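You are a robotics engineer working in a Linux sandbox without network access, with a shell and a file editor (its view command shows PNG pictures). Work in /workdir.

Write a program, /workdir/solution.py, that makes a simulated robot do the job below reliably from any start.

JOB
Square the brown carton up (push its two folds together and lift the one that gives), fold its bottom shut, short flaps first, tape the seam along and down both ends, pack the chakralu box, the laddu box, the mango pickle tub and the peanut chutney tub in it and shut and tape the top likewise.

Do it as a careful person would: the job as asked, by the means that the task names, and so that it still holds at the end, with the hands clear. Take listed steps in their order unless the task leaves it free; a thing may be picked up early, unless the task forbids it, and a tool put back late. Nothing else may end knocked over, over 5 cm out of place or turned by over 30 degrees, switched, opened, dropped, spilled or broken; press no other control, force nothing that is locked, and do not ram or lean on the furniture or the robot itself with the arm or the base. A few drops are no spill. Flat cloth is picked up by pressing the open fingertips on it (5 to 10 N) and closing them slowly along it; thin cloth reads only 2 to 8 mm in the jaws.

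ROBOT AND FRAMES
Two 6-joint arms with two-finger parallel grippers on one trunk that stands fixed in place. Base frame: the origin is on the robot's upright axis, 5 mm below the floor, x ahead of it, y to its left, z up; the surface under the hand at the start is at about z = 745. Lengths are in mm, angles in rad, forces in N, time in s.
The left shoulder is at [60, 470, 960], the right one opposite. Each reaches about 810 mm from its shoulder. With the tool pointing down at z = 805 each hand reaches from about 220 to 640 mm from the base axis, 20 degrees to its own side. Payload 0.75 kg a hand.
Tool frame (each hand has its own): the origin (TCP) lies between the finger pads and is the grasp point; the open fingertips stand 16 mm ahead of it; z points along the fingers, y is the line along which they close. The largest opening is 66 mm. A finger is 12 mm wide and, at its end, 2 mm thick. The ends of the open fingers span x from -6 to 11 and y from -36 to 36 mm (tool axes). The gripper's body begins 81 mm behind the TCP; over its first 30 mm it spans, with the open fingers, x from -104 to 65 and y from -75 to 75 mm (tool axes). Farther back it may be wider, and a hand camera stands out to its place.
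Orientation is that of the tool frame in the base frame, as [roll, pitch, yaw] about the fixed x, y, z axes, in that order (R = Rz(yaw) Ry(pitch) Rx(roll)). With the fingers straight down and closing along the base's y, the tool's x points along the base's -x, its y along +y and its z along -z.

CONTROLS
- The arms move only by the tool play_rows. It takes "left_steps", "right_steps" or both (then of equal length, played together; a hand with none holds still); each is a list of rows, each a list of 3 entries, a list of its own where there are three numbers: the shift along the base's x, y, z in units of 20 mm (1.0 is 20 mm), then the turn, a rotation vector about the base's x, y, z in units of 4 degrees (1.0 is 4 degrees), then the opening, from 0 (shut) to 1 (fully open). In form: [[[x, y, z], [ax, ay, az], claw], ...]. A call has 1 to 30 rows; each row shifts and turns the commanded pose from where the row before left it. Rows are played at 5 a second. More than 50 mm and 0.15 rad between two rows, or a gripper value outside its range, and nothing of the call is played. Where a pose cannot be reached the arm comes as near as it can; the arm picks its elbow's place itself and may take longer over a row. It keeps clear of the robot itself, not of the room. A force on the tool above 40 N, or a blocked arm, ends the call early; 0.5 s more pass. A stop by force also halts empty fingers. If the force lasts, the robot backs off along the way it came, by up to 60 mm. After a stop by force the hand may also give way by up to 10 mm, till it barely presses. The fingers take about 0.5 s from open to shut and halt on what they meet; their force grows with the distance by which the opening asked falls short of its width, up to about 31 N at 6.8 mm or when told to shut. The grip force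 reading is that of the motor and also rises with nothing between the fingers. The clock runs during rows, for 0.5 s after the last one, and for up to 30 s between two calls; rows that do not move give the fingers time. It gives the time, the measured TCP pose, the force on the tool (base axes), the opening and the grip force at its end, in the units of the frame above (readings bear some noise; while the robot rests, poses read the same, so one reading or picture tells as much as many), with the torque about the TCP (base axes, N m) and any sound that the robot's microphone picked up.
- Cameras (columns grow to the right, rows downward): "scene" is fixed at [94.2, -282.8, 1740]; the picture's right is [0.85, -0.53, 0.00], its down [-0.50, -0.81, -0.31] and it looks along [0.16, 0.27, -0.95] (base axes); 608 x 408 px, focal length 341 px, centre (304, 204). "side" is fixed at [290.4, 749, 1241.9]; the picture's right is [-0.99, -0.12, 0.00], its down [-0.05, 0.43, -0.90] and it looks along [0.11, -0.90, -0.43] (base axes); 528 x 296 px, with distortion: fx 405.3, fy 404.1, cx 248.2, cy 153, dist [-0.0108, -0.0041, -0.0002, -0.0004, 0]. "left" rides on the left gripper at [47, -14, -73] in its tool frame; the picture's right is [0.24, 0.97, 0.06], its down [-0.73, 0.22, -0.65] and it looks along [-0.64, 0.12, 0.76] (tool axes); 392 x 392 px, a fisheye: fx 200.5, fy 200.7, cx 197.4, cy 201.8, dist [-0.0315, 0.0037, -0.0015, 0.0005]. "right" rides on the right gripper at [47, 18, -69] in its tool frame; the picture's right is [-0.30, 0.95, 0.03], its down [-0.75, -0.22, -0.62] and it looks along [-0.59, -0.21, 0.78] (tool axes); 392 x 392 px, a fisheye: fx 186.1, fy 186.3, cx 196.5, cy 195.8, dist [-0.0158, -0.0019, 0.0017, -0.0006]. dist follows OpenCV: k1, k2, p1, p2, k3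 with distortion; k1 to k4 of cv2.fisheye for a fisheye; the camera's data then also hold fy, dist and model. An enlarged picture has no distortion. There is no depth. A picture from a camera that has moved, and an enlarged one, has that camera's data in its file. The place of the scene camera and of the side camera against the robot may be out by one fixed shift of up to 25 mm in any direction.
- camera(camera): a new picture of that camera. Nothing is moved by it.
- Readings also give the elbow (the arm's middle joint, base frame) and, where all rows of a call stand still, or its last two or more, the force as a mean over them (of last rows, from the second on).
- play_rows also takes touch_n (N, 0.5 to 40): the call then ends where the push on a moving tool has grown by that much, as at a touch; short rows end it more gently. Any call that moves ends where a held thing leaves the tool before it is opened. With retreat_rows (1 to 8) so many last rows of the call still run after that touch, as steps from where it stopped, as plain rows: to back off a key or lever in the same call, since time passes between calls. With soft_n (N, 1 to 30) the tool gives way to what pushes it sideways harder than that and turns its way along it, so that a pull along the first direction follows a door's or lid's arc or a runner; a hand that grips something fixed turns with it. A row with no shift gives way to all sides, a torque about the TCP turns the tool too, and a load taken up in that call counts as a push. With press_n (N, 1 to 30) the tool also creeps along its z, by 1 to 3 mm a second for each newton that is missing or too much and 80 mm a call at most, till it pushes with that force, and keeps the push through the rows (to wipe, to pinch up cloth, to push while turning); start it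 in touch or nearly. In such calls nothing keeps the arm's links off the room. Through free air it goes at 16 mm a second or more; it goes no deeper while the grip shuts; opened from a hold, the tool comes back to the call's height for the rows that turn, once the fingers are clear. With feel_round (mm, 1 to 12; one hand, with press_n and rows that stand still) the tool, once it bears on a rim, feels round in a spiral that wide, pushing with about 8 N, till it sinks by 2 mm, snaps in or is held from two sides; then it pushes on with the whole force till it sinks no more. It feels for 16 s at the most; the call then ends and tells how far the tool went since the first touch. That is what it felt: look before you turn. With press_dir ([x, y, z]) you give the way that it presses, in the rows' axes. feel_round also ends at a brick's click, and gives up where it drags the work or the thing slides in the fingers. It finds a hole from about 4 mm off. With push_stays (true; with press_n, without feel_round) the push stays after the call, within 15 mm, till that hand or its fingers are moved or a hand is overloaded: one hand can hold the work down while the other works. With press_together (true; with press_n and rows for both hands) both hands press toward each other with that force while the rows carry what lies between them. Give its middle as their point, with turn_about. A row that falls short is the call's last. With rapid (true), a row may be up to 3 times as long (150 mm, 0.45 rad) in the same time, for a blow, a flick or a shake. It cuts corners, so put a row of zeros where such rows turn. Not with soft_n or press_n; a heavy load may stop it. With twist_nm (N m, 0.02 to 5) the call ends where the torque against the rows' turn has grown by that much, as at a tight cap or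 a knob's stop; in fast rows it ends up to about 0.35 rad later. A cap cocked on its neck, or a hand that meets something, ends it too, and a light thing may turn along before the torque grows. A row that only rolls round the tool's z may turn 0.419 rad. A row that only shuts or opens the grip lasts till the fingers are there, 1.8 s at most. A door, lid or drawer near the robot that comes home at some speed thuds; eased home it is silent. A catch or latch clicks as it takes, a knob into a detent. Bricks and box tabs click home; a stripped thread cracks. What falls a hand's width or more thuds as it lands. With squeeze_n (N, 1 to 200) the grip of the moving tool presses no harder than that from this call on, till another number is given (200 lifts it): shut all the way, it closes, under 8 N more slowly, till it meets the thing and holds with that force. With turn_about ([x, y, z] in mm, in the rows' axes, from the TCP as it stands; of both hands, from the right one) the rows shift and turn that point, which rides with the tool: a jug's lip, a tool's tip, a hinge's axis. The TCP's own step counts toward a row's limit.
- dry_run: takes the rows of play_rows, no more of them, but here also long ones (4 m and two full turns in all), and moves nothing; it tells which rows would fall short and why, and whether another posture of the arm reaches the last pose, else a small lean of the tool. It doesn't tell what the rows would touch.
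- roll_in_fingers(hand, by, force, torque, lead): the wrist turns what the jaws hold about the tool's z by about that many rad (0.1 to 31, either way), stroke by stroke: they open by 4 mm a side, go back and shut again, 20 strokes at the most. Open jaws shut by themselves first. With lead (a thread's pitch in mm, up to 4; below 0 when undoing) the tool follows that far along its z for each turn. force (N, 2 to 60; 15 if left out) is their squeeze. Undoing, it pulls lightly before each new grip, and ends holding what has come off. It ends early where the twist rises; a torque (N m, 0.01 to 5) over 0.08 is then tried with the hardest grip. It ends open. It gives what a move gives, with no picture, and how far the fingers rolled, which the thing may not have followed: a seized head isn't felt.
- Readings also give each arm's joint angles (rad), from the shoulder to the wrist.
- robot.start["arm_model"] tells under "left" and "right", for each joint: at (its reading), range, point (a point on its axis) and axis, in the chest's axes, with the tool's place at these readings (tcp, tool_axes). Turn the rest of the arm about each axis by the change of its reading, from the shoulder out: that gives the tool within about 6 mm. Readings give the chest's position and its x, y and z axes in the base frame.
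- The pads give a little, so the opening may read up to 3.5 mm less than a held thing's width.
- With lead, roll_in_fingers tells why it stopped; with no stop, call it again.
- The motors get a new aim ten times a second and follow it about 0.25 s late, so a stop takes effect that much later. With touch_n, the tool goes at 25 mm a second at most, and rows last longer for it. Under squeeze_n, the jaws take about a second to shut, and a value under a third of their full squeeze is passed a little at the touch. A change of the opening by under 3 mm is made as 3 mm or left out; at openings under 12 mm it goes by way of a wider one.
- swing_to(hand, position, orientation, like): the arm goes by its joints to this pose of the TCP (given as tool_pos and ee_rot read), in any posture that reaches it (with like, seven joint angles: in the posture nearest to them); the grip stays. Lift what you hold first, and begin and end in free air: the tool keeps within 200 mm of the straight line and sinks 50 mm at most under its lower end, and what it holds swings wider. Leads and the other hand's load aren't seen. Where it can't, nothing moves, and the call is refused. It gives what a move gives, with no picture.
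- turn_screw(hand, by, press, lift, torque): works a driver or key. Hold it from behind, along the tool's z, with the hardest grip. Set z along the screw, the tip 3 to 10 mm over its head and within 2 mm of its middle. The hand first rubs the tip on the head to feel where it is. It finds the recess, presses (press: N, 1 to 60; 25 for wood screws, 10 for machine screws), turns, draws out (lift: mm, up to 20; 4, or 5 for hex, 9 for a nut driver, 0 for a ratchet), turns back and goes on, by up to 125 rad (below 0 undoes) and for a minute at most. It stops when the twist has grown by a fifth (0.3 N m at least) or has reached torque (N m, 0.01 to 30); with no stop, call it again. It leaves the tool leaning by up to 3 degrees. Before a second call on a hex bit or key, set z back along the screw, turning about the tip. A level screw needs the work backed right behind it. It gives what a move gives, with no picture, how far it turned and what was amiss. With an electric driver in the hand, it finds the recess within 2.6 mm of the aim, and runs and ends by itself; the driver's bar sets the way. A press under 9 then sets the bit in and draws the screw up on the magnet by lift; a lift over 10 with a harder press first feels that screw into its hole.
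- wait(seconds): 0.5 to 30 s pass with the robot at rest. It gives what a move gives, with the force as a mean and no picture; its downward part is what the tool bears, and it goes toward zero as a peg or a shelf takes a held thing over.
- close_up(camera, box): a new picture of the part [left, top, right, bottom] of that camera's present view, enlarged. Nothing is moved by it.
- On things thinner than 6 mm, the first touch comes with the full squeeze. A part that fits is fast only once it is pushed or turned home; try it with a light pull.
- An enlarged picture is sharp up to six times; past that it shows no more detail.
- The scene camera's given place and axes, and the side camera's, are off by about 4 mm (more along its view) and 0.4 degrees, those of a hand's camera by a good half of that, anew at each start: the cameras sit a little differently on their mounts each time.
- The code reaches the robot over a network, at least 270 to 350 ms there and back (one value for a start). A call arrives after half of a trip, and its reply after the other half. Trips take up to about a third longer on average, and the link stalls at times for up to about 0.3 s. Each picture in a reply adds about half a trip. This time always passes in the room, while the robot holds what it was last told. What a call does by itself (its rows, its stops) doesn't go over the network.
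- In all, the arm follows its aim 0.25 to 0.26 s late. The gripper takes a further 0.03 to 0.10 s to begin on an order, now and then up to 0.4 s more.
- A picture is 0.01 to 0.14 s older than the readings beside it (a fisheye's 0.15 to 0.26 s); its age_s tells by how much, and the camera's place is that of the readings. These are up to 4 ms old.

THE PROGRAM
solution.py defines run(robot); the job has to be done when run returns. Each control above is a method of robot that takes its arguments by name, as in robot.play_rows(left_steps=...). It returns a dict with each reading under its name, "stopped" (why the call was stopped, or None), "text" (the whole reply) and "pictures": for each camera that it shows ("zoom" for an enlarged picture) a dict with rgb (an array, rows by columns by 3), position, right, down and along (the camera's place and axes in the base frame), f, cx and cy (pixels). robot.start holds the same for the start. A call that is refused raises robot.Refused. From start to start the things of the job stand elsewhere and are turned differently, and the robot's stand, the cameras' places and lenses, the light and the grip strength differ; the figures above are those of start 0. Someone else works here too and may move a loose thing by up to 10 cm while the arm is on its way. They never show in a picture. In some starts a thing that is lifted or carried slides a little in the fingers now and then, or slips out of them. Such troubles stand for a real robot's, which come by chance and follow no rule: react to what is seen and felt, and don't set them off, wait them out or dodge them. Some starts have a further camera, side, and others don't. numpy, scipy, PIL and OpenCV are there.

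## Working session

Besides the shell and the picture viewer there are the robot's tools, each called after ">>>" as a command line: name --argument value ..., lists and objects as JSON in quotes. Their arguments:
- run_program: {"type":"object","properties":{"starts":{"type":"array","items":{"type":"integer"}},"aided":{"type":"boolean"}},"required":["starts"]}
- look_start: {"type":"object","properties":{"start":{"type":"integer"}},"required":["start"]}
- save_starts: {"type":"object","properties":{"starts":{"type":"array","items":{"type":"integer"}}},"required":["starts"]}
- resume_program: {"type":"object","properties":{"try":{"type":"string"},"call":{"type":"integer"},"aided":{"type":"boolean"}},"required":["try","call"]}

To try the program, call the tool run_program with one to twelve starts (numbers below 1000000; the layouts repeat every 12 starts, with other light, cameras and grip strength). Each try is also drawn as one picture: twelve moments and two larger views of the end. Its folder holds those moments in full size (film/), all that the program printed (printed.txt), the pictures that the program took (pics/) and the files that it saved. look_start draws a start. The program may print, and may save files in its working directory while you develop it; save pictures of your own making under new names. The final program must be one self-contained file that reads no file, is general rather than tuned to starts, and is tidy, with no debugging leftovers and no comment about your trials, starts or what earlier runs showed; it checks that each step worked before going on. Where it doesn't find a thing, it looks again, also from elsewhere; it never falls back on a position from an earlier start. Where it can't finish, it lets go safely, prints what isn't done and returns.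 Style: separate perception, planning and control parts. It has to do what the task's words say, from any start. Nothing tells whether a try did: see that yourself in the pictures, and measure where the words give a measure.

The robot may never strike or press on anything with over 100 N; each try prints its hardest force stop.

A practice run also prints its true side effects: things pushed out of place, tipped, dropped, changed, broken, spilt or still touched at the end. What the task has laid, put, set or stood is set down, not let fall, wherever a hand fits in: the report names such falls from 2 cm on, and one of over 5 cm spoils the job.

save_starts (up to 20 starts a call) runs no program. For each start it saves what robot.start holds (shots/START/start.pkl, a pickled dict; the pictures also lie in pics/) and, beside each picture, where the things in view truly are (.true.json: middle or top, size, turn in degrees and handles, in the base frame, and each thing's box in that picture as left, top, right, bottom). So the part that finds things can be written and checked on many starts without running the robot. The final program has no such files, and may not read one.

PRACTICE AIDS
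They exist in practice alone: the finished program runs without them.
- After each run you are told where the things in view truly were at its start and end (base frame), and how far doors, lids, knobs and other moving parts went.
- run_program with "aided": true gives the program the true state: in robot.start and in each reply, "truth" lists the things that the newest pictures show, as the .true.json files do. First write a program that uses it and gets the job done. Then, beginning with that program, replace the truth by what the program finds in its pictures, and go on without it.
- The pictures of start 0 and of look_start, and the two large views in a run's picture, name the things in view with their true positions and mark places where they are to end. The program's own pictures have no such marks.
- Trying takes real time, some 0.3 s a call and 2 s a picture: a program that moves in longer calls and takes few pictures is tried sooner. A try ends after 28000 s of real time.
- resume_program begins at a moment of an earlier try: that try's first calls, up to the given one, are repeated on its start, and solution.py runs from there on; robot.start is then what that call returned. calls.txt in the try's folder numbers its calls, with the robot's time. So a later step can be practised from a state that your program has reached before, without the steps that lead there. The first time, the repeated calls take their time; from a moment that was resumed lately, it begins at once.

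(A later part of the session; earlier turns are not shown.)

View /tmp/v1.png

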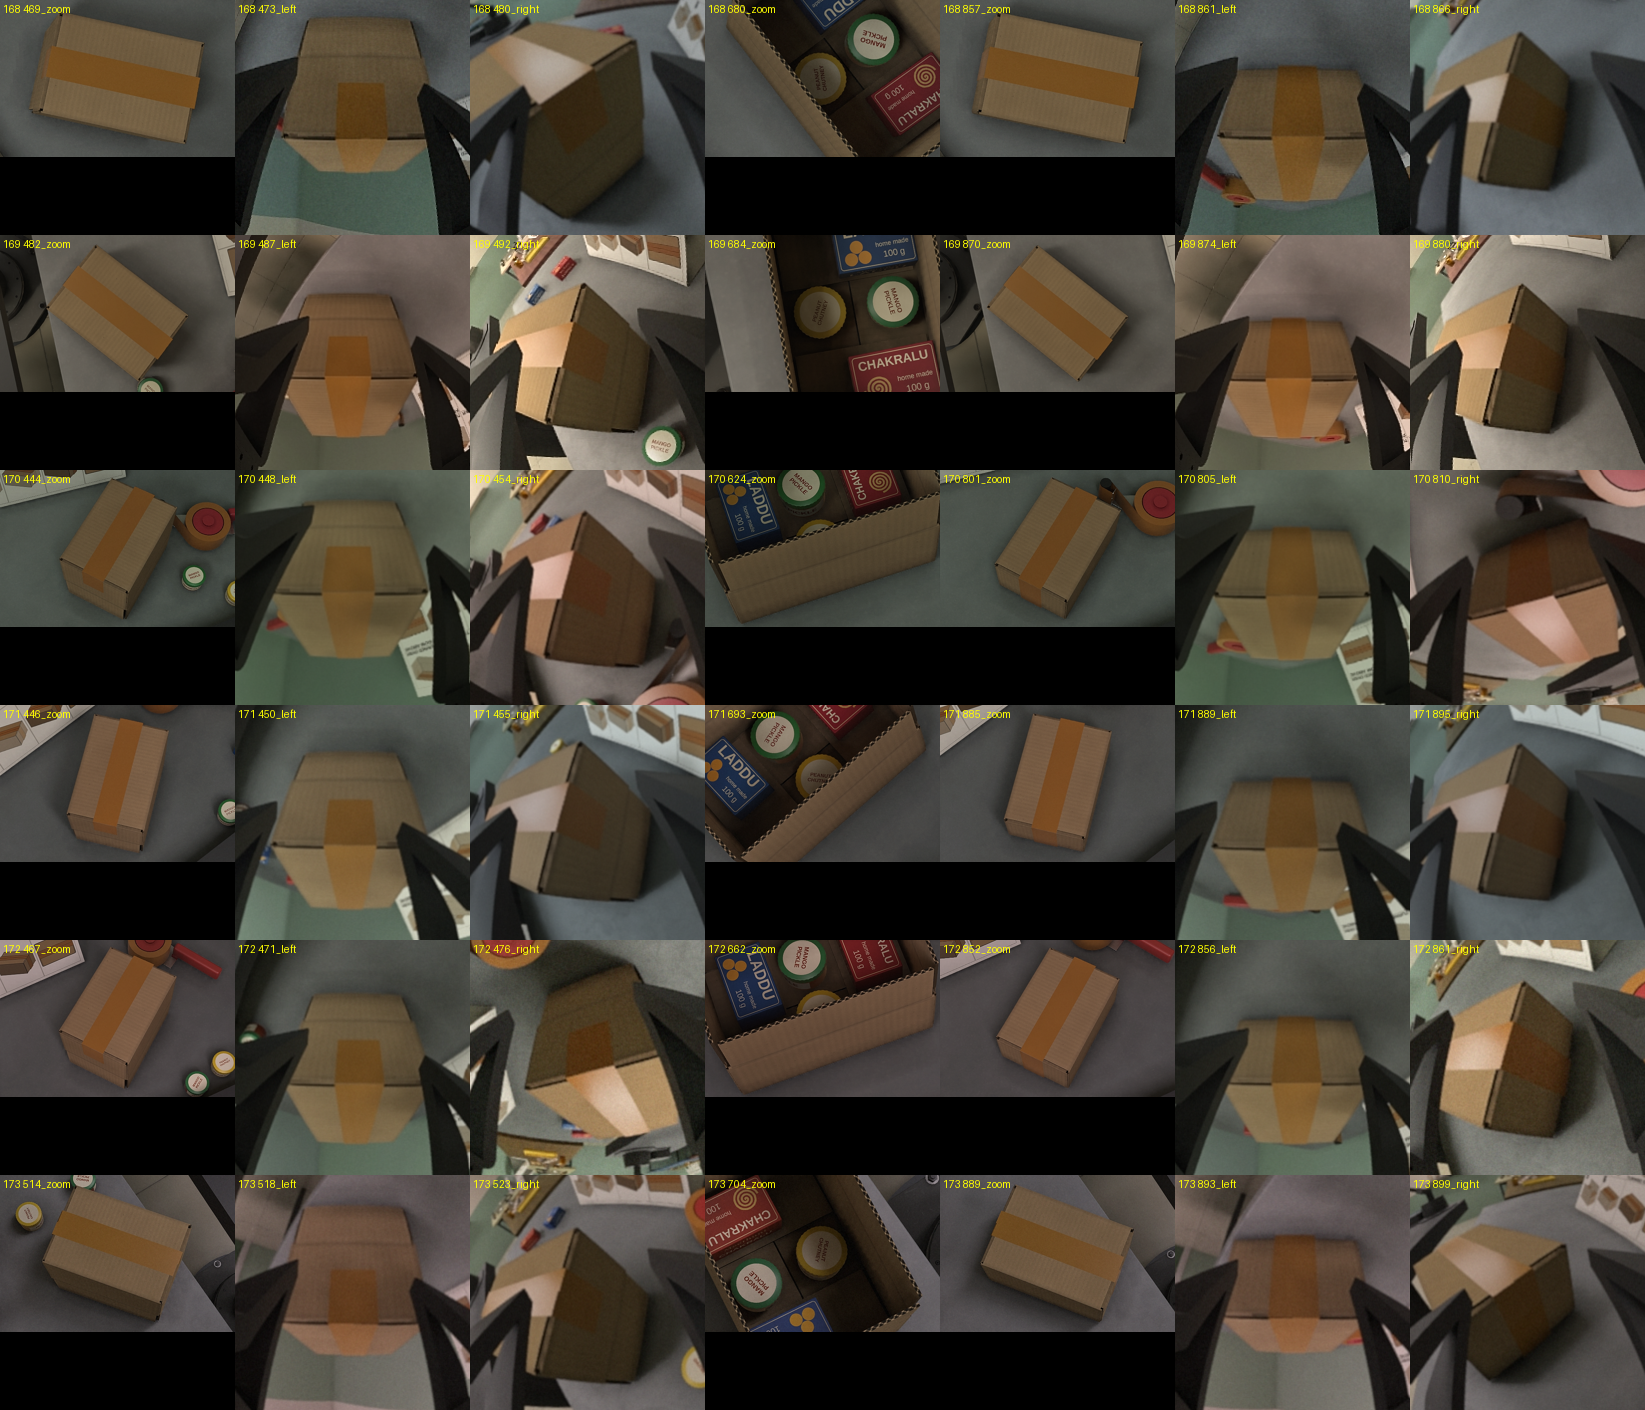

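View /tmp/v2.png

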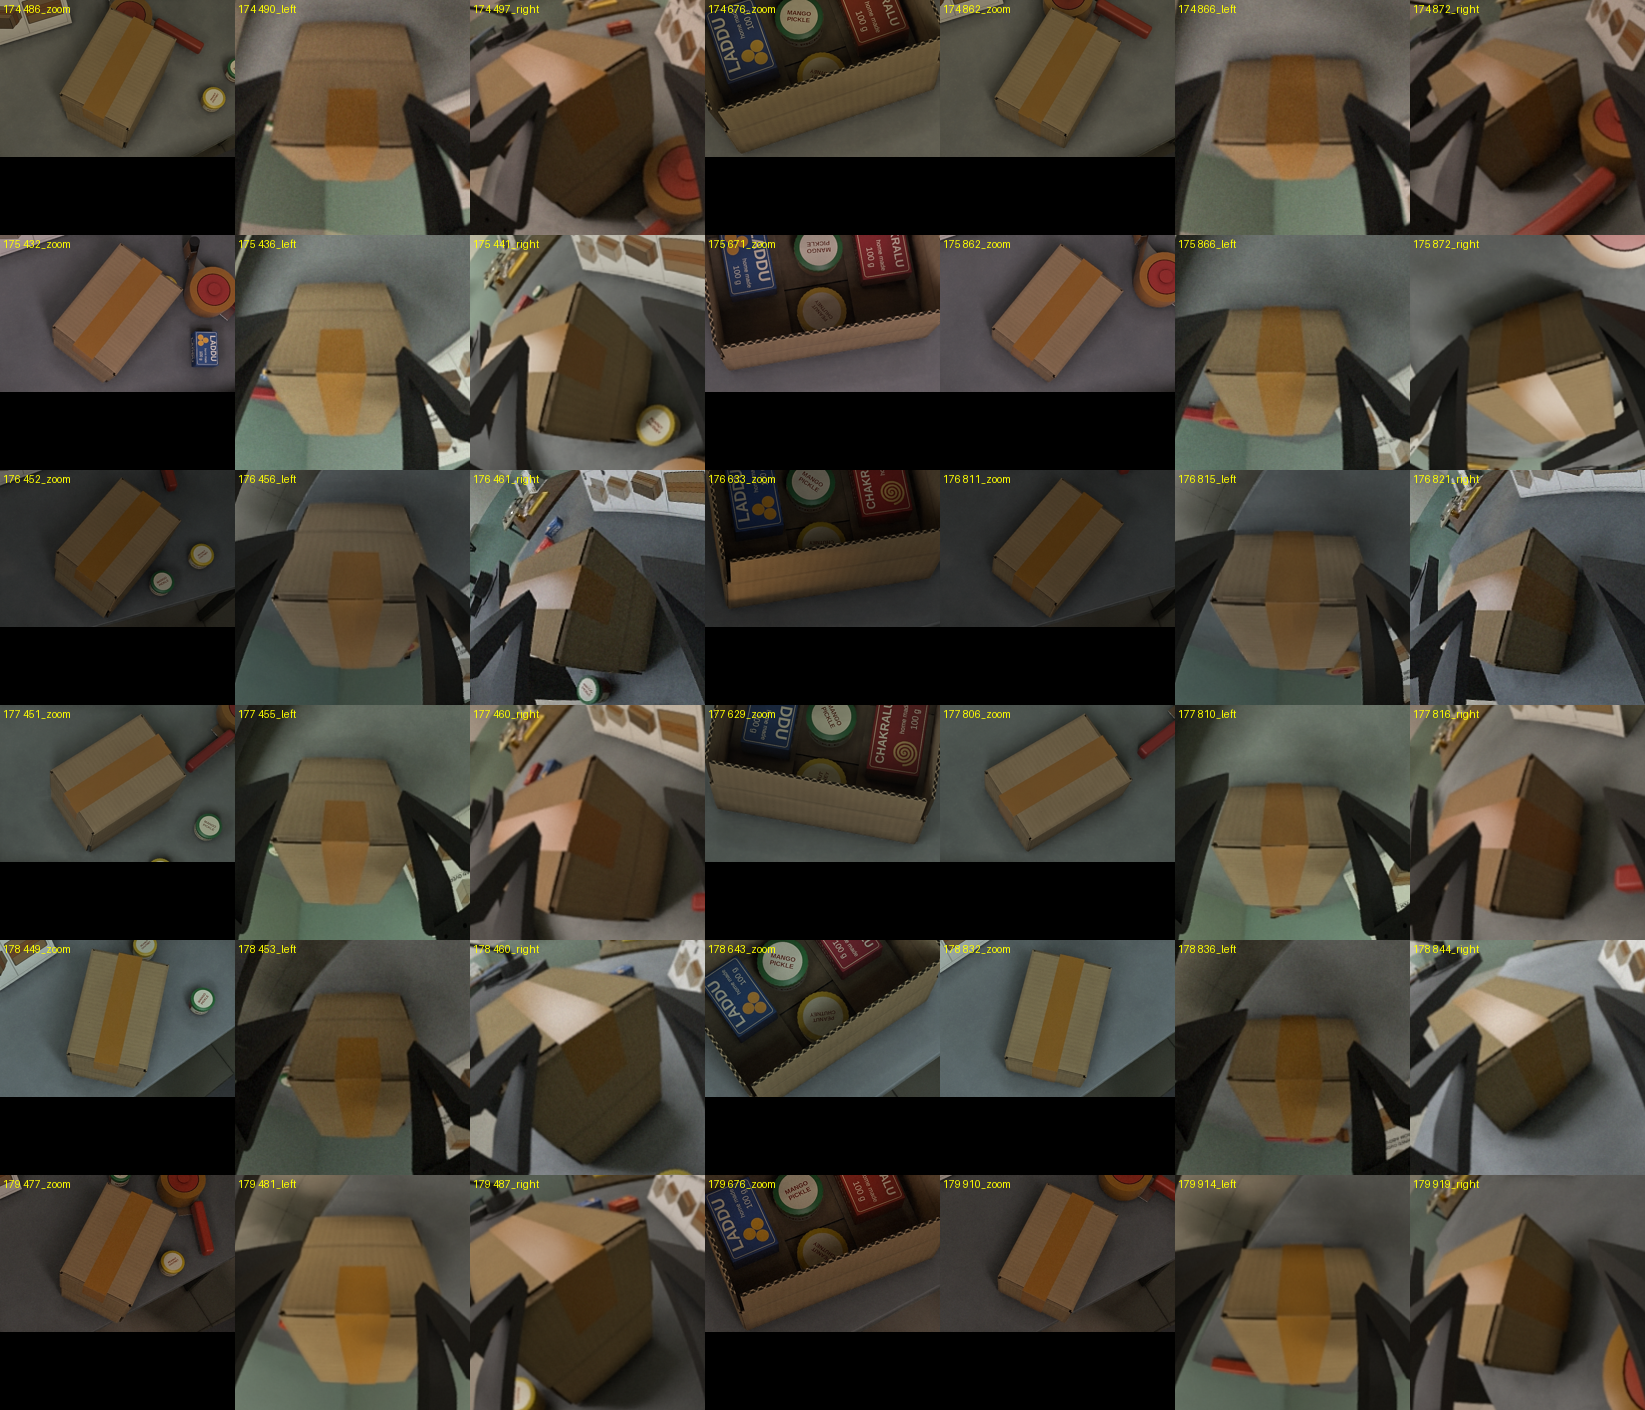

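```bash
cd /workdir && cmp solution.py old/solution_116.py && echo same; head -18 solution.py; grep -nE "open\(|pickle|truth|np\.load|imread|imwrite|\.save\(|log\(|TODO|debug|start [0-9]|run [0-9]|trial" solution.py; grep -n "print(" solution.py; grep -nE "#" solution.py | sed 's/.*#/#/' | cut -c1-130; cat runs/116_start1*/printed.txt | sort | uniq -c
```

```text
same
"""Squares up a carton, shuts and tapes its bottom, packs four goods in it, and shuts and tapes its top.

The parts, in order: geometry, models, perception, planning, control, and the job that ties them together.
Lengths are in mm and forces in N. Angles are in degrees, but for those of the joints.
"""
import collections
import contextlib
import copy
import itertools
import math

import cv2
import numpy as np
from scipy.optimize import least_squares
from scipy.spatial.transform import Rotation


class Failed(Exception):
334:         'mango pickle tub': Good('green', (54.5, 54.5, 39)), 'peanut chutney tub': Good('yellow', (54.5, 54.5, 39))}
624:            trial, seen_from = build(values * spread)
625:            shape = trial.shape()
762:        light = np.log(cv2.GaussianBlur(view.rgb.sum(-1), (0, 0), 0.7) + 0.15)
1851:        print('Not done: ' + '; '.join(step[0] for step in self.todo) + '.' if self.todo else 'The carton is packed and taped.')
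1862:                print(f'Trying to {title}: {error}.')
# ====================================================================== geometry
# ======================================================================== models
# ==================================================================== perception
# ====================================================================== planning
# from so far ahead, and up to so far aside, what slips from the fingers stays on the table
# keeps the arms above the things till these and the table have been found
# it would pivot in the fingers if its axle did not stay level
# a wound-up wrist could only be unwound by a somersault of the gun
# A stroke is a function that gives named phases of poses. The hand travels freely to the first pose, and straight from there on.
# across the fold, as the fingertips' thin side would be pinched in it
# ======================================================================= control
# aimed directly, since over such short steps the joints' friction does not change sides
# =========================================================================== job
# it was let go in the carton, whose walls may hide it
# the hands may have made way for the look
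# the cameras disagree
# the soft arms fall short
# whatever has gone wrong, the hands have to be freed
# the soft arm must not yield
     12 The carton is packed and taped.
      1 Trying to pack the chakralu box: stopped in row 7 (left hand): the held thing left the tool; the commanded pose is now the measured one.
      1 Trying to pack the mango pickle tub: stopped in row 6 (right hand): the held thing left the tool; the commanded pose is now the measured one.
```

View /workdir/runs/116_start169/film.png

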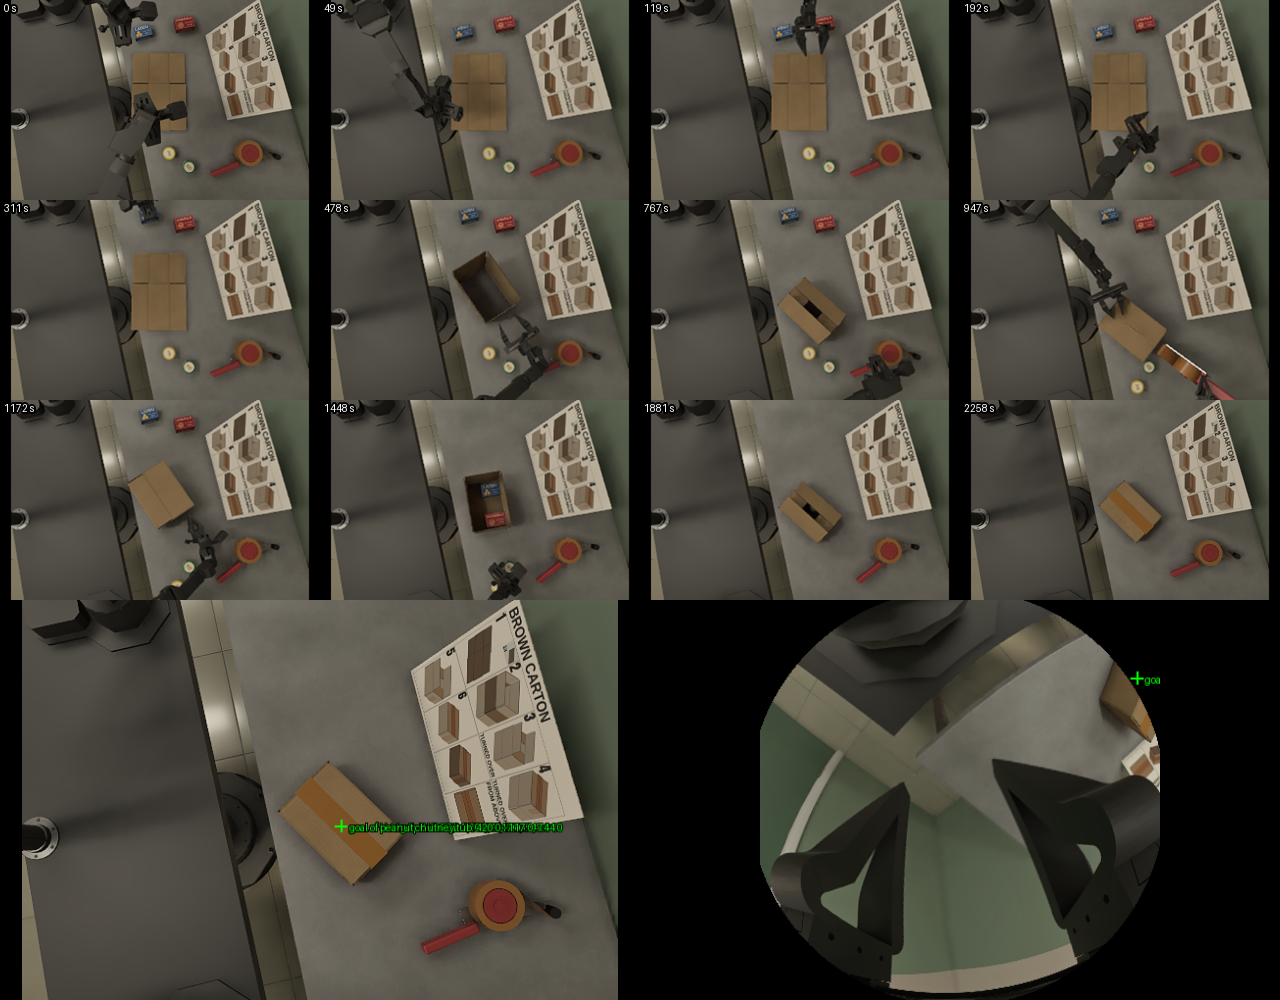

